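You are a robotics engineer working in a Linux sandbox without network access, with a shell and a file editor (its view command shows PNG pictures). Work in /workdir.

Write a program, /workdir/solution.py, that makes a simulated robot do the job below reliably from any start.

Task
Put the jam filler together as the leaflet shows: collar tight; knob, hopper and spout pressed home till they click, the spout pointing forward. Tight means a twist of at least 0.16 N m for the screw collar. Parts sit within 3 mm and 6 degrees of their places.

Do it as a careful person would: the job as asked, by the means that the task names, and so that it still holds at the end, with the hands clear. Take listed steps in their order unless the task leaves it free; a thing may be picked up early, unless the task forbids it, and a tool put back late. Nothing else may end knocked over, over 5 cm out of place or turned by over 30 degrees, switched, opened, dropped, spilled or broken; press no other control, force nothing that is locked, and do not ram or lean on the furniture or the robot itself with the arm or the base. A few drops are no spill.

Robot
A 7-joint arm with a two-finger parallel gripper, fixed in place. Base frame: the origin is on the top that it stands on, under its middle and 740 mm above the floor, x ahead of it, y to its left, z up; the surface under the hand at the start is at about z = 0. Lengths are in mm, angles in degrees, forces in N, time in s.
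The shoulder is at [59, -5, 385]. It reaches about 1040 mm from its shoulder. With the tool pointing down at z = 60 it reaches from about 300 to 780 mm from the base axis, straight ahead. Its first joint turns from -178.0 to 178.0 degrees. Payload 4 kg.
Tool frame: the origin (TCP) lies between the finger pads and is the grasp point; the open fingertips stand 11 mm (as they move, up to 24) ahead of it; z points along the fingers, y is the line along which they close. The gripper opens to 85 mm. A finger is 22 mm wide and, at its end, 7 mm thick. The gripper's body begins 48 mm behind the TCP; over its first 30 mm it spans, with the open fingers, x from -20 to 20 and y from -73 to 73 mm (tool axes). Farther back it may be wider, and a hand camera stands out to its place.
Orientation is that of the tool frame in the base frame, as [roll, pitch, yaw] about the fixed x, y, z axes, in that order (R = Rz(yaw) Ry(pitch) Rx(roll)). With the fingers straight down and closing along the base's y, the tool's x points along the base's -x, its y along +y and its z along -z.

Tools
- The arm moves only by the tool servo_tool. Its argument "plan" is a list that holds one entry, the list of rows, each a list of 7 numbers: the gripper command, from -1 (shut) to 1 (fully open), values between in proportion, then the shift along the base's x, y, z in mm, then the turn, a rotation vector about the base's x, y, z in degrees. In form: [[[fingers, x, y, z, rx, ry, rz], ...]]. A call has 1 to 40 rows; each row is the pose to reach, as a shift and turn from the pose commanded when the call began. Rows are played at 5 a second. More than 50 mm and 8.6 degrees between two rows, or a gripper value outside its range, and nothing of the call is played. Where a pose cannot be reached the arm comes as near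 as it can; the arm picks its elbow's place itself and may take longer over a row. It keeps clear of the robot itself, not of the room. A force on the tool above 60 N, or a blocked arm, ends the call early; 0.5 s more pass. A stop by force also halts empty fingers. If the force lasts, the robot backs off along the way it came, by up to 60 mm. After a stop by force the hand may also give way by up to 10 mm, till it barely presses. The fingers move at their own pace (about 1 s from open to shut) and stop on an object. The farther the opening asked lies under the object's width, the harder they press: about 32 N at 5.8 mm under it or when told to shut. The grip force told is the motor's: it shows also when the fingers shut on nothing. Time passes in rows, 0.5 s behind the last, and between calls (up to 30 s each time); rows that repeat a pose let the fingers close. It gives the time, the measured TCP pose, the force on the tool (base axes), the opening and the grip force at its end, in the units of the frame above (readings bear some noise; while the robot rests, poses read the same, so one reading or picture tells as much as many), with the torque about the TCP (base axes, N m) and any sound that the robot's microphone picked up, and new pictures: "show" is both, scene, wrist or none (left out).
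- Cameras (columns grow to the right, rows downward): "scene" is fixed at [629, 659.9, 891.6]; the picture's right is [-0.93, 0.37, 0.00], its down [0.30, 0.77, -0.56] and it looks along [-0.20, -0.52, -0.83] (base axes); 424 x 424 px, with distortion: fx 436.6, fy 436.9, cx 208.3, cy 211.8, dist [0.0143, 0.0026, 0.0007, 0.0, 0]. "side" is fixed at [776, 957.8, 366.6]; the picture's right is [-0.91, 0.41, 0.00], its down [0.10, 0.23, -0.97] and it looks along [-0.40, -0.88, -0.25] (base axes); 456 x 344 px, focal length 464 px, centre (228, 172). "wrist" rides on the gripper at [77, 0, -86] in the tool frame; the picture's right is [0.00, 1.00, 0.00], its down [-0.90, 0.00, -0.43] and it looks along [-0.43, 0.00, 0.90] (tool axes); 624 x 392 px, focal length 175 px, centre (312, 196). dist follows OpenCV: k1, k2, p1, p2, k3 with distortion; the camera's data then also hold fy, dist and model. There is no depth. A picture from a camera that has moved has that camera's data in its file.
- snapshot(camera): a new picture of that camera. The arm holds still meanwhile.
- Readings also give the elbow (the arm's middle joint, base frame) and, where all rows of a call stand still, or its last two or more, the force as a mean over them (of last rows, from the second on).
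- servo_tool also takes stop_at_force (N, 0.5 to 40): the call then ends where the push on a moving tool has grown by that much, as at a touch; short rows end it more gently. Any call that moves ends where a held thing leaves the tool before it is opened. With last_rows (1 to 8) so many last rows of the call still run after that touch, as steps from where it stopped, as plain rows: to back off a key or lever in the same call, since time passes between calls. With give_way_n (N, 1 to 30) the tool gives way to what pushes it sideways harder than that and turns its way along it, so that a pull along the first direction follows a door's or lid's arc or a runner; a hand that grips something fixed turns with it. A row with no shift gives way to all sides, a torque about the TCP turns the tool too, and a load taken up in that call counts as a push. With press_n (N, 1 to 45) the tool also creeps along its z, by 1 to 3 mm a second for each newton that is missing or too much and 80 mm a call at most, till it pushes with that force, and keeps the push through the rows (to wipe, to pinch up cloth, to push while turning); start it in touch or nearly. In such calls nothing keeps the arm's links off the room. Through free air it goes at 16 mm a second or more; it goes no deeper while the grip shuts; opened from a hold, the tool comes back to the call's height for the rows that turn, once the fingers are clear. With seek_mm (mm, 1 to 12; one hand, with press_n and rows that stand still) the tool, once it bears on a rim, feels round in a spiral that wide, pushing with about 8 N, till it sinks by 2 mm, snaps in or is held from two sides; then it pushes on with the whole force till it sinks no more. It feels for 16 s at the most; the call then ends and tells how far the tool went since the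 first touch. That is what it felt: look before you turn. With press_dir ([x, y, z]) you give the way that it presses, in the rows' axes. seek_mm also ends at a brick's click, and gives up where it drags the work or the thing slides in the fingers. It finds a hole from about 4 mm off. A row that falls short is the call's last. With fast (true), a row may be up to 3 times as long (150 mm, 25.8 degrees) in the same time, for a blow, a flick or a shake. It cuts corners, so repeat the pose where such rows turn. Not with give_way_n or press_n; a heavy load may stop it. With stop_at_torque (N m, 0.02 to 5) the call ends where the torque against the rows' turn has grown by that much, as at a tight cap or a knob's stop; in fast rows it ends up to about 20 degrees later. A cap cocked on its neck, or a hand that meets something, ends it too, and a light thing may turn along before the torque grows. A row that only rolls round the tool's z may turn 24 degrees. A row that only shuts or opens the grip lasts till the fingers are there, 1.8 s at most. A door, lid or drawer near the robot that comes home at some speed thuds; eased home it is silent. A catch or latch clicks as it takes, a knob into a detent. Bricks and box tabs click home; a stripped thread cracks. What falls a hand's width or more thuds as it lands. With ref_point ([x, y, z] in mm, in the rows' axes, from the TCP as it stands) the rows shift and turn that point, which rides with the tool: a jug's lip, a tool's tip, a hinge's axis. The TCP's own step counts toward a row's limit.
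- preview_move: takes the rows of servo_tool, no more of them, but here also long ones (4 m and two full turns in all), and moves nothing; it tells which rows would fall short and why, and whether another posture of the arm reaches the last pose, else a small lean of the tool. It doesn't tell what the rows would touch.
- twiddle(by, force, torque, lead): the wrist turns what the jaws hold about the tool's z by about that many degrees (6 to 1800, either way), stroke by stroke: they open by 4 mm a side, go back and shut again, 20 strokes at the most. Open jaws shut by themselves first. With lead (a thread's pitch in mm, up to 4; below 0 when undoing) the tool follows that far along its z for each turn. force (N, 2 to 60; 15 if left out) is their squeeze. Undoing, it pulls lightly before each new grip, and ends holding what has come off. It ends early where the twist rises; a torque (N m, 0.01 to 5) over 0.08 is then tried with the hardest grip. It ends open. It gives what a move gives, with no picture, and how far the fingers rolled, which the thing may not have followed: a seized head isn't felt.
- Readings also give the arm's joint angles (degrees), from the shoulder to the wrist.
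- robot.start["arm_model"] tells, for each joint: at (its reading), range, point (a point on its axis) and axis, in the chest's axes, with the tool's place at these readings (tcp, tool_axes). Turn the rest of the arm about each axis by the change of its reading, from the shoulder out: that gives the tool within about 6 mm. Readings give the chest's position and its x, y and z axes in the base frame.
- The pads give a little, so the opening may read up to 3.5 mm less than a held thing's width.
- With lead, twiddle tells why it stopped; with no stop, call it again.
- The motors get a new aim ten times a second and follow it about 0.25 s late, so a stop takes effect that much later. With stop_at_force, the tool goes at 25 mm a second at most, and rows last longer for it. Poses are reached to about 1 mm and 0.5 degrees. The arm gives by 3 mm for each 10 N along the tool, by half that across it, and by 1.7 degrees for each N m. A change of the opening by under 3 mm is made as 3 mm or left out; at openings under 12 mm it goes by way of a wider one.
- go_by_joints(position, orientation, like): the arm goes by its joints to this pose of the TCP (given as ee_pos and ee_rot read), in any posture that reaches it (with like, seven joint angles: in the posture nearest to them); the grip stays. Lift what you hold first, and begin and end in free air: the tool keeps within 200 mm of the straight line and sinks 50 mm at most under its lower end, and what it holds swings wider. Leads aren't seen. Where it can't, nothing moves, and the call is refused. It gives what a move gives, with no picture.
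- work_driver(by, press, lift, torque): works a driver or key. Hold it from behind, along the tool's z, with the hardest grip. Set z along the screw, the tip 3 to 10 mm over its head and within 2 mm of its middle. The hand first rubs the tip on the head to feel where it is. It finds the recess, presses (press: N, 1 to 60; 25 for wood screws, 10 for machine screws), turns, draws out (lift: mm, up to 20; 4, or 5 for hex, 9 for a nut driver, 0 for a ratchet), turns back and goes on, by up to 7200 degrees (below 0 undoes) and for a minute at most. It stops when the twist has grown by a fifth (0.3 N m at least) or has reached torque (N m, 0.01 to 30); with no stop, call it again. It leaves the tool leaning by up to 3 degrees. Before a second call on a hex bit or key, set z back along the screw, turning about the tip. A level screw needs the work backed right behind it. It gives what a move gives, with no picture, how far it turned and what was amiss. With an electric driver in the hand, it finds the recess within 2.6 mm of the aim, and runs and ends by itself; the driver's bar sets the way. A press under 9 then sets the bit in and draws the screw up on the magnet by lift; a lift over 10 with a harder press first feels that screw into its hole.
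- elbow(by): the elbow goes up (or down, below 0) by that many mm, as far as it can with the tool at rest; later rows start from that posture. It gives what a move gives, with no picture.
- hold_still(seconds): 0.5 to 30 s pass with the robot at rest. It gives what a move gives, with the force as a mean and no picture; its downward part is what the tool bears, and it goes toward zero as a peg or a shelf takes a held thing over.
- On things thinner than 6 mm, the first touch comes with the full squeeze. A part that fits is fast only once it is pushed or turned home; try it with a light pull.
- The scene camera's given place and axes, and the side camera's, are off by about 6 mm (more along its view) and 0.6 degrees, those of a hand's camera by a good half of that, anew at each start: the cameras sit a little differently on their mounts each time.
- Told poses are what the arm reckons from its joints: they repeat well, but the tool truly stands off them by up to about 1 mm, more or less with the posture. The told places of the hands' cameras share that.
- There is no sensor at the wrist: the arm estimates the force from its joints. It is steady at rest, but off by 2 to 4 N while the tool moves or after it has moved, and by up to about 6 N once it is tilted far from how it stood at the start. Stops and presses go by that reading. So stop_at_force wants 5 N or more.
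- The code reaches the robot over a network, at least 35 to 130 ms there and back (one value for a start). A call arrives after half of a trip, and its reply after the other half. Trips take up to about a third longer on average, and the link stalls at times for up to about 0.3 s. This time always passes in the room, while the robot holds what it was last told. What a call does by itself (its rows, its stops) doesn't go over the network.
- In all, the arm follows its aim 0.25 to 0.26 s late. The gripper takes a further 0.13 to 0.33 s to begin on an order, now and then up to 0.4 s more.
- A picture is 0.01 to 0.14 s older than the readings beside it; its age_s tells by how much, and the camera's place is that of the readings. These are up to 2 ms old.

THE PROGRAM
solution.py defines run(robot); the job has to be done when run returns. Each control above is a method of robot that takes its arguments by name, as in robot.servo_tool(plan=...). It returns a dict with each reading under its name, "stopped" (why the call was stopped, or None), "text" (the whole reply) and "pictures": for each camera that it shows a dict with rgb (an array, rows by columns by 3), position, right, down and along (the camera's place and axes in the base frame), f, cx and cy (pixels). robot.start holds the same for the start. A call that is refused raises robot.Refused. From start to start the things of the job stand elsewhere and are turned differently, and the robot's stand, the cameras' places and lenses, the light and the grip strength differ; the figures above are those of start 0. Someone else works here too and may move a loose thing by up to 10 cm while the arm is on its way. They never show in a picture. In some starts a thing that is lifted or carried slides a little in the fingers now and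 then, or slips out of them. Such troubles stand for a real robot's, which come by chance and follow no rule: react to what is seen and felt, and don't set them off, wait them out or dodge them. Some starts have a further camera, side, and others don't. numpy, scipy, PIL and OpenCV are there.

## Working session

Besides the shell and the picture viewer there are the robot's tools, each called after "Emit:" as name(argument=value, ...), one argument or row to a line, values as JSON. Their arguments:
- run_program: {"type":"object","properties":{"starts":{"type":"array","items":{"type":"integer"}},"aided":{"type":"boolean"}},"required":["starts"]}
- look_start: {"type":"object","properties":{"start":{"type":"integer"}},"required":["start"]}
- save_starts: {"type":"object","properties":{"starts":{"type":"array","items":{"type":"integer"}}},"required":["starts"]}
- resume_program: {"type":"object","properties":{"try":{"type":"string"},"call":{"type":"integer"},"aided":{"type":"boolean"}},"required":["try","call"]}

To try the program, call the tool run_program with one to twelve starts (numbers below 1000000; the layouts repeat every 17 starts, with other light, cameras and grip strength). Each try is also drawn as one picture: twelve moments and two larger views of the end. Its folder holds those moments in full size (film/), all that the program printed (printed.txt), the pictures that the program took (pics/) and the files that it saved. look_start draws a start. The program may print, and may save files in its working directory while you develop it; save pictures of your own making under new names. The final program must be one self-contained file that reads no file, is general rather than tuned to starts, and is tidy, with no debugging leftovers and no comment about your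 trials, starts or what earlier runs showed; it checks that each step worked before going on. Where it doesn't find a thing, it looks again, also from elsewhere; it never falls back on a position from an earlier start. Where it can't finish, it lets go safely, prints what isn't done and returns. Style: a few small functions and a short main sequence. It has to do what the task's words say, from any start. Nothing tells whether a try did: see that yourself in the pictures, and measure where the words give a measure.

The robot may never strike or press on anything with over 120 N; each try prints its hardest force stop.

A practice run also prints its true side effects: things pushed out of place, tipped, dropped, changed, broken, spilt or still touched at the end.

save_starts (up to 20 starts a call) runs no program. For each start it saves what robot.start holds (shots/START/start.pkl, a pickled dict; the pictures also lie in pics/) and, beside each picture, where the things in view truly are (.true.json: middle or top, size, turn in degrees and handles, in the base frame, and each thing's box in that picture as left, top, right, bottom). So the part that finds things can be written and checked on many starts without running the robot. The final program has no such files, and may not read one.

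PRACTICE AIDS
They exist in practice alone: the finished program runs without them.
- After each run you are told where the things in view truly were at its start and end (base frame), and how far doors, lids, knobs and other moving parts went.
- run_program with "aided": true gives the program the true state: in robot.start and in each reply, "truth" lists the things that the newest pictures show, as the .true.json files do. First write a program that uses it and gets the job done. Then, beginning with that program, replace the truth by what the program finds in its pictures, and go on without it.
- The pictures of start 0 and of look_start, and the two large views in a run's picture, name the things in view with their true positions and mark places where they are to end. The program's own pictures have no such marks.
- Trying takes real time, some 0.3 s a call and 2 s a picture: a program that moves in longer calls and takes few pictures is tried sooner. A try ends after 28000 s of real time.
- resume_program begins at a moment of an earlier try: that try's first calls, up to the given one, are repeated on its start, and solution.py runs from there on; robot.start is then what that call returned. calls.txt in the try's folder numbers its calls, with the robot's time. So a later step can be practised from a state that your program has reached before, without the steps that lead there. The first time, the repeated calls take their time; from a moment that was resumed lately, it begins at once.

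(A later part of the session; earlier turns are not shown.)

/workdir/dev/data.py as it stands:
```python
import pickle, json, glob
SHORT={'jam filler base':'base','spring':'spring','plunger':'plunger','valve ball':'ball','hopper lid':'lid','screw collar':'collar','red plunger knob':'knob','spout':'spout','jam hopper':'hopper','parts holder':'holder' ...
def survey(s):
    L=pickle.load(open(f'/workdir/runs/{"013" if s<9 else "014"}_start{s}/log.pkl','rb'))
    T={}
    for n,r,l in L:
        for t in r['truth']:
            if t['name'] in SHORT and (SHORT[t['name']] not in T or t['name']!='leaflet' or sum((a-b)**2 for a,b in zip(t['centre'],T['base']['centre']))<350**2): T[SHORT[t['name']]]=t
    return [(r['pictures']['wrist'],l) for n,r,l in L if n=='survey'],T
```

```bash
cd /workdir; cat src/e_arm.py src/f_plan.py
```

```text
# ---------------------------------------------------------------- the arm

class Trouble(Exception):
    """A step didn't go as it should."""


class Lost(Trouble):
    """A part slipped out of the fingers."""


def hand_axes(heading, tilt=0):
    """Fingers down and the camera toward heading, then tilted about the line along which they close."""
    return turn(heading * Z) @ np.diag([1.0, -1, -1]) @ turn(tilt * Y)


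def posture(tools):
    """For each tool pose, the wrist's roll and how many degrees the joints stay from their limits."""
    x, y, z = (tools[:, :3, 3] - 310 * tools[:, :3, 2] - SHOULDER).T
    elbow = np.arccos(np.clip((x * x + y * y + z * z - 421 ** 2 - 314 ** 2) / (2 * 421 * 314), -1, 1))
    slope = np.arctan2(np.hypot(x, y), z) - np.arctan2(314 * np.sin(elbow), 421 + 314 * np.cos(elbow)) + elbow
    wrist = Rotation.from_euler("ZY", np.c_[np.arctan2(y, x), slope]).inv().as_matrix() @ tools[:, :3, :3]
    elbow, bend = np.degrees(elbow), np.degrees(np.arccos(np.clip(wrist[:, 2, 2], -1, 1)))
    swivel = np.degrees(np.arctan2(wrist[:, 1, 2], wrist[:, 0, 2]))
    back, straight = 180 * (abs(swivel) > 100), np.clip(1 - bend / 25, 0, 1)
    swivel = wrap(swivel + back)
    roll = wrap(180 + back - np.degrees(np.arctan2(wrist[:, 2, 1], -wrist[:, 2, 0])) - swivel * straight)
    return roll, np.min([elbow - 14, 142 - elbow, 112 - bend, 100 - abs(swivel) + 200 * straight, 140 - abs(roll)], 0)


def polar(tool, roll):
    """A tool pose as radius, azimuth, height, twist and tilt, the twist on the turn that the wrist's roll is on."""
    offset, lean = tool[:3, 3] - SHOULDER, np.cross(-Z, tool[:3, 2])
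    heading = bearing(turn(-unit(lean) * angle_between(-Z, tool[:3, 2])) @ tool[:3, 0])
    twist = roll + wrap(heading - bearing(offset) - roll)
    return np.r_[np.hypot(*offset[:2]), bearing(offset), tool[2, 3], twist, rotation_vector(hand_axes(heading).T @ tool[:3, :3])]


def from_polar(c):
    return pose(SHOULDER * X + turn(c[1] * Z) @ [c[0], 0, c[2]], hand_axes(c[1] + c[3]) @ turn(c[4:]))


def sweep(a, b):
    """Tool poses from one polar pose to another, a row's length apart."""
    d = b - a
    length = np.linalg.norm([d[0], np.radians(d[1]) * max(a[0], b[0]), d[2]])
    count = int(max(length / 40, (abs(d[1] + d[3]) + np.linalg.norm(d[4:])) / 8)) + 1
    return [from_polar(a + d * (i + 1) / count) for i in range(count)]


def raised(c, height):
    """A polar pose at another height, drawn in as far as the arm's reach needs."""
    c = np.r_[c[:2], height, c[3:]]
    while c[0] > 400 and np.linalg.norm(to_world(from_polar(c), -310 * Z) - SHOULDER) > 730:
        c[0] -= 3
    return c


class Arm:
    """The robot's arm, with the last readings, its camera's correction and what it holds."""

    def __init__(self, robot):
        self.robot, self.opening, self.fix = robot, 85, np.zeros(6)
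        self.held, self.hold, self.taken_from, self.clicked = None, None, None, False
        self.note(robot.start)

    def note(self, reply):
        self.reply, self.gap, self.roll = reply, reply["finger_gap"], reply["joint angles"][6]
        self.tool = pose(reply["ee_pos"], Rotation.from_euler("xyz", reply["ee_rot"], degrees=True).as_matrix())
        self.clicked |= any(line.startswith("heard") and ("snap" in line or "click" in line) for line in reply["text"].split("\n"))
        return reply

    def follow(self, tools, **options):
        """Plays tool poses as rows. Returns why they were stopped, if they were."""
        start, fingers = self.tool, self.opening / 42.5 - 1
        for first in range(0, len(tools), 40):
            rows = [[fingers, *(t[:3, 3] - start[:3, 3]), *rotation_vector(t[:3, :3] @ start[:3, :3].T)] for t in tools[first:first + 40]]
            self.note(self.robot.servo_tool(plan=[np.round(rows, 3).tolist()], **options))
            if self.held and self.opening == 0 and self.gap < 2.5:
                lost, self.held = self.held, None
                raise Lost(f"the {lost} left the fingers")
            if self.reply["stopped"]:
                return self.reply["stopped"]
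            start = tools[first:first + 40][-1]

    def line(self, goal, step=15, **options):
        shift, swing = goal[:3, 3] - self.tool[:3, 3], rotation_vector(goal[:3, :3] @ self.tool[:3, :3].T)
        count = int(max(np.linalg.norm(shift) / step, np.linalg.norm(swing) / 6)) + 1
        shares = [*np.linspace(0, 1, count + 1)[1:], 1]
        return self.follow([pose(self.tool[:3, 3] + s * shift, turn(s * swing) @ self.tool[:3, :3]) for s in shares], **options)

    def settle(self, goal):
        """Works off what the joints' friction leaves of a move."""
        for _ in range(3):
            if np.abs(goal - self.tool)[:3, 3].max() > 0.25 or np.abs(goal - self.tool)[:3, :3].max() > 0.004:
                self.line(goal)

    def grip(self, opening):
        self.opening = float(np.clip(opening, 0, 85))
        self.follow([self.tool] * 2)

    def look(self):
        return View(self.robot.snapshot(camera="wrist")["pictures"]["wrist"], self.tool, self.gap, self.fix)

    def points(self):
        """Points on the hand and on what it holds, in the tool frame."""
        load = [to_world(self.hold, SHAPES[self.held].skin)] if self.held else []
        return np.concatenate(finger_links(self.gap) + [HAND_BODY] + load)

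    def travel(self, goal, scene):
        """Goes to a pose by way of the lowest height at which the way across is clear."""
        a, b, ways = polar(self.tool, self.roll), polar(goal, posture(goal[None])[0][0]), []
        for height in np.arange(max(a[2], b[2]), max(a[2], b[2], 400) + 1, 20):
            up, over = raised(a, height), raised(b, height)
            across = np.array(sweep(up, (up + over) / 2) + sweep((up + over) / 2, over) + [from_polar(up)])
            points = batch(across, self.points())
            ways.append((min(scene.clearance(points, [self.held]).min(), points[..., 2].min() - 15, 25), -height, up, over))
            if ways[-1][0] == 25:
                break
        _, _, up, over = max(ways, key=lambda way: way[:2])
        stopped = self.follow(sweep(a, up) + sweep(up, over) + sweep(over, b) + [goal] * 2)
        if stopped or np.linalg.norm(self.tool[:3, 3] - goal[:3, 3]) > 8:
            raise Trouble(f"the arm didn't get there ({stopped})")


# ---------------------------------------------------------------- choosing poses

Grasp = namedtuple("Grasp", "tool width cost")  # the tool's pose is in the part's frame
Plan = namedtuple("Plan", "cost grasp goal")

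# Where a part is pinched: height on its axis and width, each with how far the fingertips reach past it.
PINCHES = {
    "spring": [(30, 22.7, 7), (26, 22.7, 1.5)],
    "plunger": [(72, 10, 11), (45, 10, 0), (45, 10, -2)],
    "collar": [(11, 48.8, 7), (11, 48.8, 3), (9, 48.8, 0)],
    "knob": [(20, 38, 6), (20, 38, 2)],
    "ball": [(9, 18, 6.5), (9, 18, 4), (9, 18, 2)],
    "hopper": [(88, 5, 10)],
    "lid": [(29, 23.7, 12), (29, 23.7, 7), (29, 23.7, 2)],
    "spout": [(25, 23, 6), (23, 23, 1), (22, 23, -1), (25, 23, -1)],
}
OPEN_BY, RELEASE_BY = 14, 8


def pinches(point, closing, width, depth, cost, count=24):
    """Grasps from all round that close along one line on a point."""
    approaches = turn(np.outer(np.arange(count) * 360 / count, closing)) @ (Z if abs(closing[2]) < 0.5 else X)
    return [Grasp(pose(point + (depth - fingertip(width)) * z, np.c_[np.cross(y, z), y, z]), width, cost)
            for z in approaches for y in (closing, -closing)]


@cache
def grasps(name):
    """The ways to hold a part. The spout is held by its hexagon or, only to be moved, lengthwise or by its nozzle."""
    found = []
    for rank, (height, width, depth) in enumerate(PINCHES[name]):
        for spin in np.arange(0, 180, 6 if name == "spout" else 15):
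            closing = turn(spin * Z) @ Y
            if name == "spout":
                across = round(width * np.cos(np.radians((spin + 30) % 60 - 30)))
                found += pinches(height * Z, closing, across, depth, 0.5 * rank, 48)
            else:
                for offset in (-43, 43) if name == "hopper" else (0,):
                    found += pinches(height * Z + offset * closing, closing, width, depth, 0.5 * rank)
    for rank, depth in enumerate((4, 2, 0) if name == "spout" else ()):
        found += pinches(np.array([0, -4, 29]), Z, 58, depth + 3, 2 + rank / 2)
        found += pinches(np.array([0, -24, 54]), Z, 8, depth, 3 + rank / 2)
    return found


def strain(scene, tools, width, opening, name):
    """How awkward each tool pose is for a grip of a width that opens so far; infinite where it can't be had."""
    cost, slack = np.full(len(tools), np.inf), posture(tools)[1]
    fingers = np.concatenate(finger_links(opening) + finger_links(width)[::5])
    possible = (slack > 0) & (tools[:, 2, 2] < -0.55) & ((tools[:, 2, :3] @ fingers.T).min(1) + tools[:, 2, 3] > 1.2)
    if possible.any():
        near = scene.clearance(batch(tools[possible], fingers), [name], 20).min(1) - 1
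        far = scene.clearance(batch(tools[possible], HAND_BODY), [name]).min(1) - 3
        cost[possible] = (15 / (slack[possible] + 3) + 4 * np.hypot(*tools[possible, :2, 2].T)
                          + 6 / np.maximum(near, 1e-6) + 30 / np.maximum(far, 1e-6))
    return np.where(cost < 60, cost, np.inf)


def picks(scene, name, frame):
    """The grasps by which a part can be taken where it lies, each with its cost, the easiest first."""
    found = []
    for width in {grasp.width for grasp in grasps(name)}:
        some = [grasp for grasp in grasps(name) if grasp.width == width]
        costs = strain(scene, frame @ np.array([grasp.tool for grasp in some]), width, width + OPEN_BY, name)
        hand = np.concatenate(finger_links(width + OPEN_BY) + [HAND_BODY])
        found += [(cost + grasp.cost, grasp) for cost, grasp in zip(costs, some)
                  if cost < np.inf and SHAPES[name].distance(to_world(grasp.tool, hand)).min() > 1.5]
    return sorted(found, key=lambda item: item[0])


def best_plan(scene, name, frame, goals, goal_costs):
    """The easiest grasp that takes a part from a frame to one of the goal frames, or None."""
    plans, tried = [], set()
    for cost, grasp in picks(scene, name, frame):
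        kind = tuple(grasp.tool[2].round(2)) if SHAPES[name].round else len(tried)
        if kind not in tried and len(tried) < 60 and (goals[:, 2, :3] @ grasp.tool[:3, 2]).min() < -0.55:
            tried.add(kind)
            costs = cost + goal_costs + strain(scene, goals @ grasp.tool, grasp.width, grasp.width + RELEASE_BY, name)
            plans.append(Plan(costs.min(), grasp, goals[costs.argmin()]))
    return min((plan for plan in plans if plan.cost < np.inf), key=lambda plan: plan.cost, default=None)


def viewpoint(scene, arm, point, slant, earlier):
    """A tool pose from which the hand camera has a clear sight of a point, at a slant and unlike the earlier views."""
    azimuth, tools, costs = bearing(point - SHOULDER), [], []
    sights = turn([[0, 0, 0], [0, -22, 0], [45, -12, 0], [-45, -12, 0]]) @ Z
    for distance, lean, tilt, twist, aside in product((200, 250, 320), (-20, 0, 18, 36), (0, 18), range(-120, 121, 30), sights):
        axes = turn(turn(azimuth * Z) @ Y * -lean) @ hand_axes(azimuth + twist, tilt)
        sight = axes @ aside
        tools.append(pose(point - distance * sight - axes @ CAMERA, axes))
        apart = min([angle_between(sight, point - view.eye) for view in earlier] + [45])
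        costs.append(distance / 50 + (abs(angle_between(sight, -Z) - slant) - apart) / 6 + abs(twist - arm.roll) / 100)
    tools = np.array(tools)
    rays = np.linspace(point, batch(tools, CAMERA[None])[:, 0], 16, axis=1)[:, 3:]
    blocked = np.maximum(25 - scene.clearance(rays).min(1), 0)
    fingers = batch(tools, np.concatenate(finger_links(arm.gap))[::4])
    room = np.minimum(scene.clearance(fingers).min(1), fingers[..., 2].min(1) - 15)
    costs = costs + strain(scene, tools, arm.gap, arm.gap, None) + blocked / 6 + np.where(room < 25, np.inf, 0)
    if costs.min() == np.inf:
        raise Trouble("there is no room to look from")
    return tools[costs.argmin()]
```

```bash
cd /workdir; cat src/g_job.py
```

```text
# ---------------------------------------------------------------- looking

# The least evidence for a thing in pictures from the survey's height, and from close by.
ENOUGH = {"base": (0.15, 0.15), "holder": (0.15, 0.15), "hopper": (0.2, 0.2), "lid": (0.25, 0.25), "collar": (0.2, 0.2),
          "knob": (0.25, 0.25), "ball": (0.15, 0.15), "plunger": (0.16, 0.16), "spout": (0.05, 0.08), "spring": (0.04, 0.06)}


def likely_middles(picture):
    """Places on the top round which the fixed camera sees most red and blue, the best first."""
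    view, steps = View(picture), np.arange(-900, 901, 6)
    grid = np.stack(np.meshgrid(steps, steps, [10]), -1)[:, :, 0] + SHOULDER * X
    radius = np.linalg.norm((grid - SHOULDER)[..., :2], axis=2)
    weight = cv2.GaussianBlur(view.sample(view.paint("red") + view.paint("blue"), grid) * (radius < 900), (0, 0), 20)
    while True:
        middle = grid.reshape(-1, 3)[(weight * (radius > 250)).argmax()]
        weight[np.linalg.norm(grid - middle, axis=2) < 250] = 0
        yield middle


def overview(arm, scene, middle, spread):
    """Pictures from high up, from a ring round a place."""
    ring = [(-1, -0.8, -110), (0, -1.2, -75), (0.9, -0.6, -35), (0.1, 0, 0), (0.9, 0.6, 35), (0, 1.2, 75), (-1, 0.8, 110)]
    views = []
    for out, aside, twist in ring[::-1] if arm.roll > 0 else ring:
        axes = hand_axes(bearing(middle - SHOULDER) + twist)
        place = middle + turn(bearing(middle - SHOULDER) * Z) @ [out * spread, aside * spread, 0] - axes @ CAMERA
        c = raised(polar(pose(place, axes), twist), 310)
        arm.travel(from_polar(np.r_[np.clip(c[0], 280, 670), c[1:]]), scene)
        views.append(arm.look())
    return views


def take_stock(scene, views, middle, names, fallen):
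    """Searches the views for things and notes those that show."""
    for name in names:
        frame, evidence = search(name, views, scene, middle, 430, fallen)
        note("survey", name, frame, evidence)
        if evidence > ENOUGH[name][0]:
            scene.frames[name] = frame


def recalibrate(arm, views):
    """Corrects the hand camera's place by the views. Returns the spots that show in two of them."""
    pairs = feature_matches(views)
    arm.fix = arm.fix + calibrate(pairs)
    for view in views:
        view.correct(arm.fix)
    points, miss, sine = triangulate(pairs)
    return points[(abs(miss) < 1) & (sine > 0.12)]


def survey(arm, scene, name):
    """Finds the base, the parts and what else stands about."""
    arm.grip(85)
    for middle in islice(likely_middles(arm.robot.start["pictures"]["scene"]), 4):
        views = overview(arm, scene, middle, 150)
        scene.others = STAND + find_leaflet(recalibrate(arm, views))
        scene.views, scene.clutter = views, cKDTree(np.r_[find_clutter(views, middle), scene.clutter.data])
        take_stock(scene, views, middle, [name], False)
        if name in scene.frames:
            take_stock(scene, views, middle, [other for other in ENOUGH if other != name], False)
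            close = look_at(arm, scene, to_world(scene.frames[name], [0, -70, 20]), (0, 35, 35, 35))
            scene.others = STAND + find_leaflet(recalibrate(arm, views + close))
            return refit_base(arm, scene, close)
    raise Trouble("the filler's base wasn't found")


def look_at(arm, scene, point, slants):
    views = []
    for slant in slants:
        arm.travel(viewpoint(scene, arm, point, slant, views), scene)
        views.append(arm.look())
    return views


def heart_of(scene, name):
    return to_world(scene.frames[name], SHAPES[name].heart)


def fit_anyhow(scene, name, frame, views):
    """Fits a part that may lean on something."""
    shape = SHAPES[name]
    frame, evidence = fit(shape, frame, views, 1.5 * freedom_of(shape, frame, False), scene.things([name]), 0.002)
    return frame, evidence * paint_match(shape, frame[None], views)[0]


def look_closely(arm, scene, name):
    """Looks for a part where it was last seen, then round about. Tells whether it is about where it was."""
    place = heart_of(scene, name)
    views = look_at(arm, scene, place, (0, 40, 40) if name == "spout" else (0, 40))
    frame, evidence = search(name, views, scene, place, 60 if name == "spout" else 20, True)
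    note("close", name, frame, evidence)
    if evidence < ENOUGH[name][1]:
        starts = scene.frames[name], search(name, views, scene, place, 180, True)[0]
        frame, evidence = max((fit_anyhow(scene, name, start, views) for start in starts), key=itemgetter(1))
        note("wider", name, frame, evidence)
    if evidence < ENOUGH[name][1]:
        del scene.frames[name]
        return False
    scene.frames[name] = frame
    return np.linalg.norm(heart_of(scene, name) - place) < 25


def locate(arm, scene, name):
    """Finds a loose part from close by, looking over the whole place again where it isn't near."""
    for spread in (150, 220, 80, 260, 120):
        if name not in scene.frames:
            middle = to_world(scene.frames["base"], -60 * Y)
            take_stock(scene, overview(arm, scene, middle, spread), middle, [name], True)
        if name in scene.frames and look_closely(arm, scene, name):
            return
    raise Trouble(f"the {name} wasn't found")


def covers_of(arm, scene, name):
    """What may hide a thing from the camera."""
    return scene.things([name, arm.held]) + ([(SHAPES[arm.held], arm.tool @ arm.hold)] if arm.held else [])


def refit_base(arm, scene, views):
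    """Takes the base's place, and with it that of the parts on it, from new views. Returns the change."""
    old, usual = scene.frames["base"], steps_of([X, Y, 0.7 * Z], [0.3 * Z])
    frame, evidence = refit(SHAPES["base"], old, views, usual, steps_of([4 * X, 4 * Y], [2 * Z]), covers_of(arm, scene, "base"))
    note("refit", "base", frame, evidence)
    if evidence < 0.25:
        frame, evidence = max((frame, evidence), search("base", views, scene, old[:3, 3], 150), key=itemgetter(1))
        note("wider", "base", frame, evidence)
    if evidence < ENOUGH["base"][1]:
        raise Trouble("the base isn't in sight")
    change = frame @ np.linalg.inv(old)
    for name in ["base", *scene.fitted]:
        scene.frames[name] = change @ scene.frames[name]
    return change


def refit_rod(arm, scene, views):
    """Takes the place of the plunger, which has some play in the barrel, from new views."""
    scene.frames["plunger"], evidence = fit(SHAPES["plunger"], scene.frames["plunger"], views, steps_of([0.7 * X, 0.7 * Y]),
                                            covers_of(arm, scene, "plunger"), 0.01)
    note("refit", "plunger", scene.frames["plunger"], evidence)


def refit_held(arm, view):
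    """Takes from a view how the held part sits. One view tells no depth, so a slide is taken to have gone down."""
    x, y, z = arm.tool[:3, :3].T
    frame = arm.tool @ arm.hold
    swing, wide = (3 * frame[:3, 2], 16 * frame[:3, 2]) if arm.held == "spout" else (0.5 * y, 1.5 * y)
    frame, evidence = refit(SHAPES[arm.held], frame, [view], steps_of([0.7 * x, 0.4 * y, 0.4 * z], [swing]),
                            steps_of([0.5 * x, 0.4 * y, 4 * np.cross(y, np.cross(y, Z))], [wide]))
    note("held", arm.held, frame, evidence, arm.tool @ arm.hold, text=arm.gap)
    arm.hold = np.linalg.inv(arm.tool) @ frame


# ---------------------------------------------------------------- handling

# In the base's frame, whose front faces -y: a part's x, the heights of its foot where it meets
# its seat, where it is let go and where it ends, and how far off the middle it still goes in.
Seat = namedtuple("Seat", "x mouth free end play")
SEATS = {"spring": Seat(24, 105, 88, 45, 2.5), "plunger": Seat(24, 105, 81, 81, 1.8), "collar": Seat(24, 152, 99, 93.5, 1.2),
         "knob": Seat(24, 165, 153, 153, 1.2), "spout": Seat(72, 60, 46.5, 44, 1.3), "ball": Seat(-56, 66, 62, 26, 3),
         "hopper": Seat(-56, 60, 45, 45, 1.6), "lid": Seat(-56, 145, 138, 138, 2.2)}
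ON_ROD = ("collar", "knob")
THREAD = 12  # how much higher the collar may rest while it is loose

# Where a part is tried, in steps of its play toward the camera and across, with a new look before each round.
PROBES = [[(0, 0), (1, 0), (-1, 0), (0, 1), (0, -1)],
          [(0, 0), (2, 0), (-2, 0), (1, 1), (-1, 1), (1, -1), (-1, -1), (3, 0), (-3, 0)]]


def seat_frame(scene, name, height, spin=0):
    return scene.frames["base"] @ pose((SEATS[name].x, 0, height), turn(spin * Z))


def spin_of(scene, frame):
    """How far a part is turned from the base, by the way round that keeps the spout's nozzle off the barrel."""
    return wrap(bearing(frame[:3, 0]) - bearing(scene.frames["base"][:3, 0]) - 90) + 90


def seat_plan(scene, name, frame):
    """How to take a part from a frame to its seat. The spout's nozzle has to stay off the barrel."""
    spins = np.arange(-45, 196, 15) if name == "spout" else np.arange(0, 360, 15)
    goals = np.array([seat_frame(scene, name, SEATS[name].free, spin) for spin in spins])
    return best_plan(scene, name, frame, goals, (name == "spout") * ((spins != 0) * 3 + abs(spins) / 60))


def pick(arm, scene, name, grasp):
    """Takes a part, after a last look from right above it, and lifts it clear."""
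    shape, frame = SHAPES[name], scene.frames[name]
    tool = frame @ grasp.tool
    lowest = to_world(tool, np.concatenate(finger_links(grasp.width))[:, :])[:, 2].min()
    above = (to_world(frame, shape.skin)[:, 2].max() - lowest + 18) * Z
    arm.grip(grasp.width + OPEN_BY)
    arm.travel(moved(tool, above), scene)
    view = arm.look()
    seen, evidence = fit(shape, frame, [view], freedom_of(shape, frame, True) / 2, covers_of(arm, scene, name))
    note("hover", name, seen, evidence, frame)
    if evidence < 0.1 or np.linalg.norm(to_world(seen, shape.heart) - heart_of(scene, name)) > 5:
        raise Trouble(f"the {name} isn't where it was")
    if arm.line(moved(tool, 8 * Z), stop_at_force=10) or arm.line(tool, 4, stop_at_force=10):
        raise Trouble(f"the fingers met something on the way to the {name}")
    arm.settle(tool)
    arm.grip(0)
    if abs(arm.gap - grasp.width) > 4:
        raise Trouble(f"the fingers closed to {arm.gap} mm on the {name}")
    hold = np.linalg.inv(arm.tool) @ frame
    arm.held, arm.hold, arm.taken_from = name, moved(hold, Y * (np.linalg.inv(grasp.tool)[1, 3] - hold[1, 3])), frame
    arm.clicked = False
    arm.line(moved(arm.tool, 30 * Z), 10)


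def let_go(arm, scene):
    """Opens the fingers a little and draws them back clear of the part."""
    name, arm.held = arm.held, None
    scene.frames[name] = arm.tool @ arm.hold
    arm.grip(arm.gap + RELEASE_BY)
    arm.line(arm.tool @ pose(-40 * Z), 10)


def aim(arm, scene, name, spin):
    """Brings the held part right over its seat. Returns the tool's pose for letting it go."""
    seat = SEATS[name]
    arm.travel(seat_frame(scene, name, seat.mouth + 55, spin) @ np.linalg.inv(arm.hold), scene)
    for height in (seat.mouth + 14, seat.mouth + 3):
        view = arm.look()
        refit_held(arm, view)
        refit_base(arm, scene, [view])
        tool = seat_frame(scene, name, height, spin) @ np.linalg.inv(arm.hold)
        if name in ON_ROD:
            refit_rod(arm, scene, [view])
            tool = moved(tool, (to_world(scene.frames["plunger"], 84 * Z) - to_world(tool @ arm.hold, 0 * Z)) * [1, 1, 0])
        arm.travel(tool, scene) if np.linalg.norm((tool - arm.tool)[:2, 3]) > 10 else arm.line(tool)
    return moved(tool, (seat.free - height) * Z)


def lower(arm, name, tool):
    """Lowers the held part to a pose in its seat, or lifts it again if it bears on the rim. Tells whether it went in."""
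    depth = SEATS[name].mouth - SEATS[name].free
    arm.settle(moved(tool, (depth + 3) * Z))
    heights = [*np.arange(depth + 1, max(depth - 9, -1), -2), *np.arange(depth - 11, -1, -4), -1.5, -1.5]
    arm.follow([moved(tool, height * Z) for height in heights], stop_at_force=7)
    note("lower", name, arm.tool @ arm.hold, arm.tool[2, 3] - tool[2, 3], text=f"{bool(arm.reply['stopped'])} {(arm.tool - tool)[:2, 3].round(1)} {arm.reply['ft_force']}")
    if arm.tool[2, 3] - tool[2, 3] <= min(7, depth / 2):
        return True
    arm.line(moved(arm.tool, (tool[2, 3] + depth + 4 - arm.tool[2, 3]) * Z))
    return False


def insert(arm, scene, name, spin):
    """Gets the held part into its seat."""
    for probes in PROBES:
        tool = aim(arm, scene, name, spin)
        aside = unit(np.array([np.cross(tool[:3, 1], -Z), tool[:3, 1] * [1, 1, 0]])) * SEATS[name].play
        if any(lower(arm, name, moved(tool, probe @ aside)) for probe in np.array(probes)):
            return
    raise Trouble(f"the {name} doesn't go in")


def check_seat(arm, scene, name):
    """Looks whether a part sits in its seat, and notes how. One that is sunk in its seat shows only from above."""
    shape, seat, sunk = SHAPES[name], SEATS[name], name in ("spring", "ball")
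    scene.frames[name] = seat_frame(scene, name, seat.end)
    scene.fitted.add(name)
    views = look_at(arm, scene, to_world(scene.frames[name], shape.skin[:, 2].max() * Z), (0,) if sunk else (55, 0))
    refit_base(arm, scene, views)
    frames = np.array([seat_frame(scene, name, seat.end + rise, spin) for rise in range(THREAD + 1 if name == "collar" else 1)
                       for spin in range(0, 360, 360 if shape.round else 3)])
    expected = frames[rough_match(shape, frames, views, 1).argmax()]
    steps = steps_of([X, Y, Z / 2 if sunk else 3 * Z], [] if shape.round else [2 * X, 2 * Y, 3 * Z])
    frame, evidence = fit(shape, expected, views, steps, covers_of(arm, scene, name), 0.005)
    coloured = shape.colour == "steel" or paint_match(shape, frame[None], views)[0] > 0.3
    note("seated", name, frame, evidence, expected, text=f"paint {paint_match(shape, frame[None], views)[0]:.2f}")
    scene.frames[name] = frame
    if not coloured or evidence < 0.13 or (not sunk and np.linalg.norm((frame - expected)[:3, 3]) > 3):
        scene.fitted.remove(name)
        raise Trouble(f"the {name} doesn't sit in its place")


def free_spot(scene, name):
    """A bare, roomy place on the top, within easy reach and near the base."""
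    steps = np.arange(-350, 351, 10)
    grid = np.stack(np.meshgrid(steps, steps, [0]), -1)[:, :, 0] + scene.frames["base"][:3, 3]
    bare = np.max([view.sample(view.paint("pale"), grid) for view in scene.views], 0) > 0.5
    room = np.minimum(cv2.distanceTransform(np.pad(bare, 1).astype(np.uint8), cv2.DIST_L2, 3)[1:-1, 1:-1] * 10 - 30,
                      scene.clearance(grid + 12 * Z, [name], 120))
    reach = np.linalg.norm((grid - SHOULDER)[..., :2], axis=2)
    return grid.reshape(-1, 3)[(room - np.maximum(abs(reach - 480) - 100, 0) / 2).argmax()]


def lay_down(arm, scene, frame):
    """Sets the held part down on the top."""
    tool = frame @ np.linalg.inv(arm.hold)
    arm.travel(moved(tool, 30 * Z), scene)
    arm.line(moved(tool, -1 * Z), 3, stop_at_force=7)
    let_go(arm, scene)


def aside_plan(scene, name):
    """How to lay a part down anew so that it can be taken to its seat, or None."""
    spot, goals, costs = free_spot(scene, name), [], []
    for frame in np.concatenate(rests(name, True))[::1 if SHAPES[name].round else 2]:
        if abs(frame[2, 1]) < 0.5 and (onward := seat_plan(scene, name, moved(frame, spot))):
            goals.append(moved(frame, spot))
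            costs.append(onward.cost)
    return best_plan(scene, name, scene.frames[name], np.array(goals), np.array(costs)) if goals else None


def make_ready(arm, scene, name):
    """Finds a part and the plan to take it to its seat, laying it down anew first where that is easier."""
    for _ in range(3):
        locate(arm, scene, name)
        direct = seat_plan(scene, name, scene.frames[name])
        detour = None if direct and direct.cost < 25 else aside_plan(scene, name)
        if direct and (not detour or direct.cost < detour.cost + 5):
            return direct
        if not detour:
            break
        note("aside", name, detour.goal, detour.cost, text=f"width {detour.grasp.width} rank {detour.grasp.cost}")
        pick(arm, scene, name, detour.grasp)
        lay_down(arm, scene, detour.goal)
    raise Trouble(f"the {name} can't be grasped where it lies")


def back_off(arm, scene):
    """Puts back what is held and takes the open hand up."""
    if arm.held:
        arm.line(moved(arm.tool, 30 * Z))
        lay_down(arm, scene, arm.taken_from)
    arm.grip(arm.gap + RELEASE_BY)
    arm.line(arm.tool @ pose(-np.clip(230 - arm.tool[2, 3], 10, 70) * Z))


def upright_hand(scene, name, point, width, opening, headings, tilts=(0,)):
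    """The easiest tool pose with the fingers down and their tips at a point."""
    axes = [hand_axes(bearing(scene.frames["base"][:3, 0]) + heading, tilt) for heading in headings for tilt in tilts]
    tools = np.array([pose(point - fingertip(width) * a[:, 2], a) for a in axes])
    costs = strain(scene, tools, width, opening, name) + abs(posture(tools)[0]) / 100
    if costs.min() == np.inf:
        raise Trouble(f"the {name} can't be reached")
    return tools[costs.argmin()]


def approach(arm, scene, tool, opening, height):
    """Comes down to a pose at the filler after a last look at the base. Returns that pose, corrected."""
    arm.grip(opening)
    arm.travel(moved(tool, height * Z), scene)
    corrected = refit_base(arm, scene, [arm.look()]) @ tool
    if np.linalg.norm((corrected - tool)[:3, 3]) > 4:
        raise Trouble("the base has moved")
    if arm.line(corrected, 6, stop_at_force=10):
        raise Trouble("the fingers met something on their way down")
    arm.settle(corrected)
    return corrected


# ---------------------------------------------------------------- the steps

def put(arm, scene, name):
    """Puts a loose part into its seat. One that slips out right above its seat may have fallen into it."""
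    try:
        plan = make_ready(arm, scene, name)
        note("plan", name, plan.goal, plan.cost, text=f"tilt {angle_between((plan.goal @ plan.grasp.tool)[:3, 2], -Z):.0f} width {plan.grasp.width} rank {plan.grasp.cost}")
        pick(arm, scene, name, plan.grasp)
        insert(arm, scene, name, spin_of(scene, plan.goal))
        let_go(arm, scene)
    except Lost:
        if np.linalg.norm((arm.tool @ arm.hold - seat_frame(scene, name, 0))[:2, 3]) > 25:
            del scene.frames[name]
            raise
        back_off(arm, scene)
    check_seat(arm, scene, name)


def screw(arm, scene, name, way):
    """Turns the collar down (way 1) till the twist stops it twice running, or back up (way -1). Tells whether it stopped."""
    tool = upright_hand(scene, name, seat_frame(scene, name, SEATS[name].end + 10)[:3, 3], 49, 63, range(0, 360, 15))
    tool, stops = approach(arm, scene, tool, 63, 70), 0
    for _ in range(8 if way > 0 else 1):
        reply = arm.note(arm.robot.twiddle(by=600 * way, force=30, torque=0.3 if way > 0 else 0.6, lead=3 * way))
        note("twiddle", name, arm.tool, arm.tool[2, 3], text=reply["text"][reply["text"].find("fingers rolled"):])
        stops = stops + 1 if "twist" in (reply["stopped"] or "") else 0
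        arm.grip(63)
        if stops == 2:
            break
        arm.line(tool)
    arm.line(moved(arm.tool, 75 * Z))
    return stops == 2


def tighten(arm, scene, name):
    """Screws the collar tight. Undoes it if it binds before it is down."""
    stopped = screw(arm, scene, name, 1)
    check_seat(arm, scene, name)
    down = to_local(seat_frame(scene, name, SEATS[name].end), scene.frames[name][:3, 3])[2] < 3
    if not down:
        screw(arm, scene, name, -1)
    if not (stopped and down):
        raise Trouble("the collar isn't tight")


def turn_nozzle(arm, scene, name, spin):
    """Takes the loose spout by its nozzle and turns it forward, as far as one grip reaches."""
    arc = np.array([seat_frame(scene, name, SEATS[name].end, s) for s in np.linspace(spin, 0, int(abs(spin) / 5) + 2)])
    options = [grasp for radius in (32, 45) for grasp in pinches(np.array([0, -radius, 52]), X, 8, 6, 0) if grasp.tool[2, 2] < -0.8]
    costs = np.array([strain(scene, arc @ grasp.tool, 8, 22, name) for grasp in options])
    reached = (np.cumsum(costs, 1) < np.inf).sum(1)
    best = min(range(len(options)), key=lambda i: (-reached[i], costs[i, :reached[i]].sum()))
    if reached[best] < 2:
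        raise Trouble("the spout's nozzle can't be reached")
    note("turn", name, arc[0], spin, text=f"{reached[best]} of {len(arc)}")
    tools = arc[:reached[best]] @ options[best].tool
    tools = approach(arm, scene, tools[0], 22, 30) @ np.linalg.inv(tools[0]) @ tools
    arm.grip(0)
    arm.follow([*tools, tools[-1]])
    arm.settle(tools[-1])
    arm.grip(22)
    arm.line(arm.tool @ pose(-30 * Z), 10)


def point_forward(arm, scene, name):
    """Turns the spout till it is seen to point forward."""
    for _ in range(4):
        spin = spin_of(scene, scene.frames[name])
        if abs(spin) < 2.5 or arm.clicked:
            return
        turn_nozzle(arm, scene, name, spin)
        check_seat(arm, scene, name)
    raise Trouble("the spout doesn't point forward")


def press_home(arm, scene, name):
    """Presses the knob on its top, the spout on its bend or the hopper on its floor with shut fingers till it clicks."""
    if not arm.clicked:
        spot, height = {"knob": ((0, 0, 28), 20), "spout": ((0, -6, 58), 20), "hopper": ((0, 0, 42.5), 75)}[name]
        tool = upright_hand(scene, name, to_world(seat_frame(scene, name, SEATS[name].end), spot), 0, 0,
                            range(0, 360, 180 if name == "spout" else 15), (0, -5, 5))
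        tool = approach(arm, scene, moved(tool, 8 * Z), 0, height)
        arm.line(moved(tool, -12 * Z), 2, stop_at_force=7)
        for force in (24, 32):
            if not arm.clicked:
                arm.follow([arm.tool] * 8, press_n=force, press_dir=[0, 0, -1])
                note("push", name, arm.tool, force, text=f"{arm.clicked} {arm.reply['ft_force']}")
        arm.line(moved(tool, height * Z))
    check_seat(arm, scene, name)
    if not arm.clicked:
        raise Trouble(f"the {name} didn't click")


FINISHING = {"collar": [tighten], "knob": [press_home], "spout": [point_forward, press_home], "hopper": [press_home]}
TRIES = 6


def install(arm, scene, name):
    if name not in scene.fitted:
        put(arm, scene, name)
    for finish in FINISHING.get(name, []):
        finish(arm, scene, name)


def persist(step, arm, scene, name):
    """Does a step, backing off and trying again after trouble. Tells whether it worked."""
    for _ in range(TRIES):
        try:
            step(arm, scene, name)
            return True
        except (Trouble, arm.robot.Refused) as trouble:
            print(f"{name}: {trouble}")
        for _ in range(2):
            with suppress(Trouble, arm.robot.Refused):
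                back_off(arm, scene)
                break
    return False


STEPS = [(survey, "base")] + [(install, name) for name in SEATS]


def run(robot):
    arm, scene = Arm(robot), Scene()
    for index, (step, name) in enumerate(STEPS):
        if not persist(step, arm, scene, name):
            print("Not done:", ", ".join(f"{step.__name__} {name}" for step, name in STEPS[index:]))
            return
    print("The jam filler is put together.")
```

```bash
cd /workdir; cat dev/hook.py; echo ------; cat dev/load.py; echo ------; cat dev/t7.py; echo -----; cat dev/ed.py; echo ----; cat runs/020_start0/printed.txt | tail -50
```

```text
# ======================= development hooks (not part of the final file)
import pickle as _pk, time as _time, traceback as _tb
_SHORT={'jam filler base':'base','spring':'spring','plunger':'plunger','valve ball':'ball','hopper lid':'lid','screw collar':'collar','red plunger knob':'knob','spout':'spout','jam hopper':'hopper','parts holder':'holder'}
_S=dict(truth={},log=[],calls=0,t0=_time.time(),arm=None,scene=None,looks=0)
def note(kind,name,frame,value,before=None,text=''):
    sk=SHAPES[name].skin; w=to_world(frame,sk); c=to_world(frame,(sk.min(0)+sk.max(0))/2); t=_S['truth'].get(name); e=''
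    if t is not None and kind in('survey','close','wider','refit','held','hover','seated'):
        e=f"err {(c-t['centre']).round(1)} tilt {angle_between(frame[:3,2],Z):.0f}/{t['tilt']}"+(f" yaw {wrap(bearing(frame[:3,0])-t['yaw']):.1f}" if name in('base','spout') else '')
    elif kind in('survey','close','wider','refit','held','hover','seated'): e=f"at {c.round(1)} tilt {angle_between(frame[:3,2],Z):.0f}"
    if before is not None: e+=f" d {(c-to_world(before,(sk.min(0)+sk.max(0))/2)).round(1)}"
    print(f"{_S['calls']:3d} {_time.time()-_S['t0']:3.0f}s {kind} {name} {value:.2f} {e} {text}".replace('\n',' | '),flush=True)
    a,sc=_S['arm'],_S['scene']
    _S['log'].append(('note',dict(kind=kind,name=name,frame=frame,value=value,before=before,call=_S['calls'],frames=dict(sc.frames),fitted=list(sc.fitted),held=a.held,hold=a.hold,fix=a.fix,truth=dict(_S['truth']))))
class _Robot:
    def __init__(s,r): s.r=r; s.start=r.start; s.Refused=r.Refused
    def __getattr__(s,k):
        def f(**kw):
            r=getattr(s.r,k)(**kw); _S['calls']+=1
            for t in r.get('truth') or []:
                if t['name'] in _SHORT: _S['truth'][_SHORT[t['name']]]=t
            a=_S['arm']
            if k=='snapshot': _S['log'].append(('look',dict(picture=r['pictures'][kw['camera']],tool=a.tool,gap=a.gap,call=_S['calls'],truth=dict(_S['truth']))))
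            else:
                _S['log'].append(('move',dict(call=_S['calls'],reply={x:y for x,y in r.items() if x not in('truth','pictures')},kw={x:y for x,y in kw.items() if x!='plan'},truth=dict(_S['truth']))))
                h=[l for l in r['text'].split('\n') if l.startswith('heard')]
                if h or (r['stopped'] and 'as was asked' not in r['stopped'] and k!='twiddle'): print(f"{_S['calls']:3d}      *",h,r['stopped'],r['ee_pos'],r['finger_gap'],flush=True)
            return r
        return f
_Arm,_Scene,_run,_persist=Arm,Scene,run,persist
class Arm(_Arm):
    def __init__(s,r): _S['arm']=s; super().__init__(r)
class Scene(_Scene):
    def __init__(s): _S['scene']=s; super().__init__()
def _state():
    a,sc=_S['arm'],_S['scene']
    return dict(call=_S['calls'],fix=a.fix,opening=a.opening,clicked=a.clicked,frames=dict(sc.frames),fitted=list(sc.fitted),others=[(s.blocks,f) for s,f in sc.others[3:]],clutter=sc.clutter.data,truth=dict(_S['truth']))
def persist(step,arm,scene,name):
    print(f"--- {_S['calls']} {step.__name__} {name}",flush=True)
    if step is install: _S['log'].append(('state',dict(step=(step.__name__,name),**_state())))
    return _persist(step,arm,scene,name)
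def _restore(arm,scene,log,st):
    arm.fix,arm.opening,arm.clicked=st['fix'],st['opening'],st['clicked']; scene.frames,scene.fitted=dict(st['frames']),set(st['fitted'])
    scene.others=STAND+[(Shape('grey',(0,0,0),blocks=b),f) for b,f in st['others']]; scene.clutter=cKDTree(st['clutter']); _S['calls']=st['call']; _S['truth']=dict(st['truth'])
    scene.views=[View(d['picture'],d['tool'],d['gap'],arm.fix) for k,d in log if k=='look'][:7]
def run(robot):
    global TRIES
    TRIES=min(TRIES,DEV_TRIES)
    if RESUME:
        log=_pk.load(open(f'/workdir/runs/{RESUME[0]}/log.pkl','rb')); st=[d for k,d in log if k=='state' and d['call']==RESUME[1]][0]
        _S['log']=[e for e in log if e[1]['call']<=RESUME[1] and not (e[0]=='state' and e[1]['call']==RESUME[1])]
        del STEPS[:[n for s,n in STEPS].index(st['step'][1])]
        STEPS.insert(0,(lambda arm,scene,name:_restore(arm,scene,log,st),'base'))
    if UNTIL: STEPS[:]=[(s,n) for s,n in STEPS if n=='base' or n in UNTIL]
    import sys,io
    out=sys.stdout; sys.stdout=f=open('trace.txt','w')
    try: _run(_Robot(robot))
    except Exception: print(_tb.format_exc())
    finally:
        _pk.dump(_S['log'],open('log.pkl','wb')); f.close(); sys.stdout=out
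        print(''.join(l[:150].rstrip()+'\n' for l in open('trace.txt') if not l.strip()[:1].isdigit() and not l.startswith('---'))[-700:])
------
import sys,glob,pickle,time
sys.path.insert(0,'/workdir/dev')
from data import *
from u import montage
for f in sorted(glob.glob('/workdir/src/*.py')): exec(compile(open(f).read(),f,'exec'))
def toolof(l): return pose(l['ee_pos'],Rotation.from_euler('xyz',l['ee_rot'],degrees=True).as_matrix())
def draw(view,items,c,half=60,n=300):
    import u
    p=dict(rgb=view.rgb,position=view.eye,right=view.axes[:,0],down=view.axes[:,1],along=view.axes[:,2],f=view.focal[0],cx=view.middle[0]+.5,cy=view.middle[1]+.5)
    v=u.virt(p,c,half,n); im=v['rgb'].copy()
    for k,(sh,T) in enumerate(items):
        P,_=sh.outline(to_local(T,view.eye))
        for q in u.proj(v,to_world(T,P)): cv2.circle(im,(int(q[0]*8),int(q[1]*8)),6,[(0,255,0),(255,0,255),(255,255,0)][k%3],-1,cv2.LINE_AA,3)
    return im
_NOTES=[]
def note(*a,**k): pass
def runlog(r): return pickle.load(open(glob.glob(f'/workdir/runs/{r}*/log.pkl')[0],'rb'))
def looks(L): return [d for k,d in L if k=='look']
def notes(L,*kinds): return [d for k,d in L if k=='note' and (not kinds or d['kind'] in kinds)]
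def viewof(d,fix): return View(d['picture'],d['tool'],d['gap'],fix)
def mid(n,F):
    sk=SHAPES[n].skin; return to_world(F,(sk.min(0)+sk.max(0))/2)
np.set_printoptions(precision=2,suppress=True,linewidth=170)
------
exec(open('/workdir/dev/load.py').read())
def scene_at(L,call):
    st=[d for k,d in L if k=='state' and d['call']<=call][-1]; sc=Scene(); n=[d for d in notes(L) if d['call']<=call][-1]
    sc.frames,sc.fitted=dict(n['frames']),set(n["fitted"]); sc.others=STAND+[(Shape('grey',(0,0,0),blocks=b),f) for b,f in st['others']]; sc.clutter=cKDTree(st['clutter'])
    sc.views=[viewof(d,st['fix']) for d in looks(L)[:7]]
    return sc
if __name__=='__main__':
    L=runlog('016_start2'); sc=scene_at(L,27)
    for c,g in picks(sc,'spring',sc.frames['spring'])[:6]: print(round(c,2),g.cost,g.tool[:3,2])
    sc=scene_at(L,178); P=picks(sc,'spout',sc.frames['spout']); print(len(P))
    for c,g in P[:12]: print(round(c,2),g.cost,g.width,g.tool[:3,2])
-----
def sub(f,*pairs):
    p=f'/workdir/src/{f}'; import glob; p=glob.glob(p+'*')[0]; s=open(p).read()
    for a,b in zip(pairs[::2],pairs[1::2]):
        if isinstance(a,tuple):
            i=s.index(a[0]); j=s.index(a[1],i) if a[1] else len(s); s=s[:i]+b+s[j:]
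        else:
            assert s.count(a)==1,(s.count(a),a); s=s.replace(a,b)
    open(p,'w').write(s)
----
spring: the spring isn't where it was
plunger: the plunger doesn't sit in its place
knob: the knob left the fingers
knob: the knob can't be grasped where it lies
knob: the knob can't be grasped where it lies
Not done: install knob, install spout, install ball, install hopper, install lid
```

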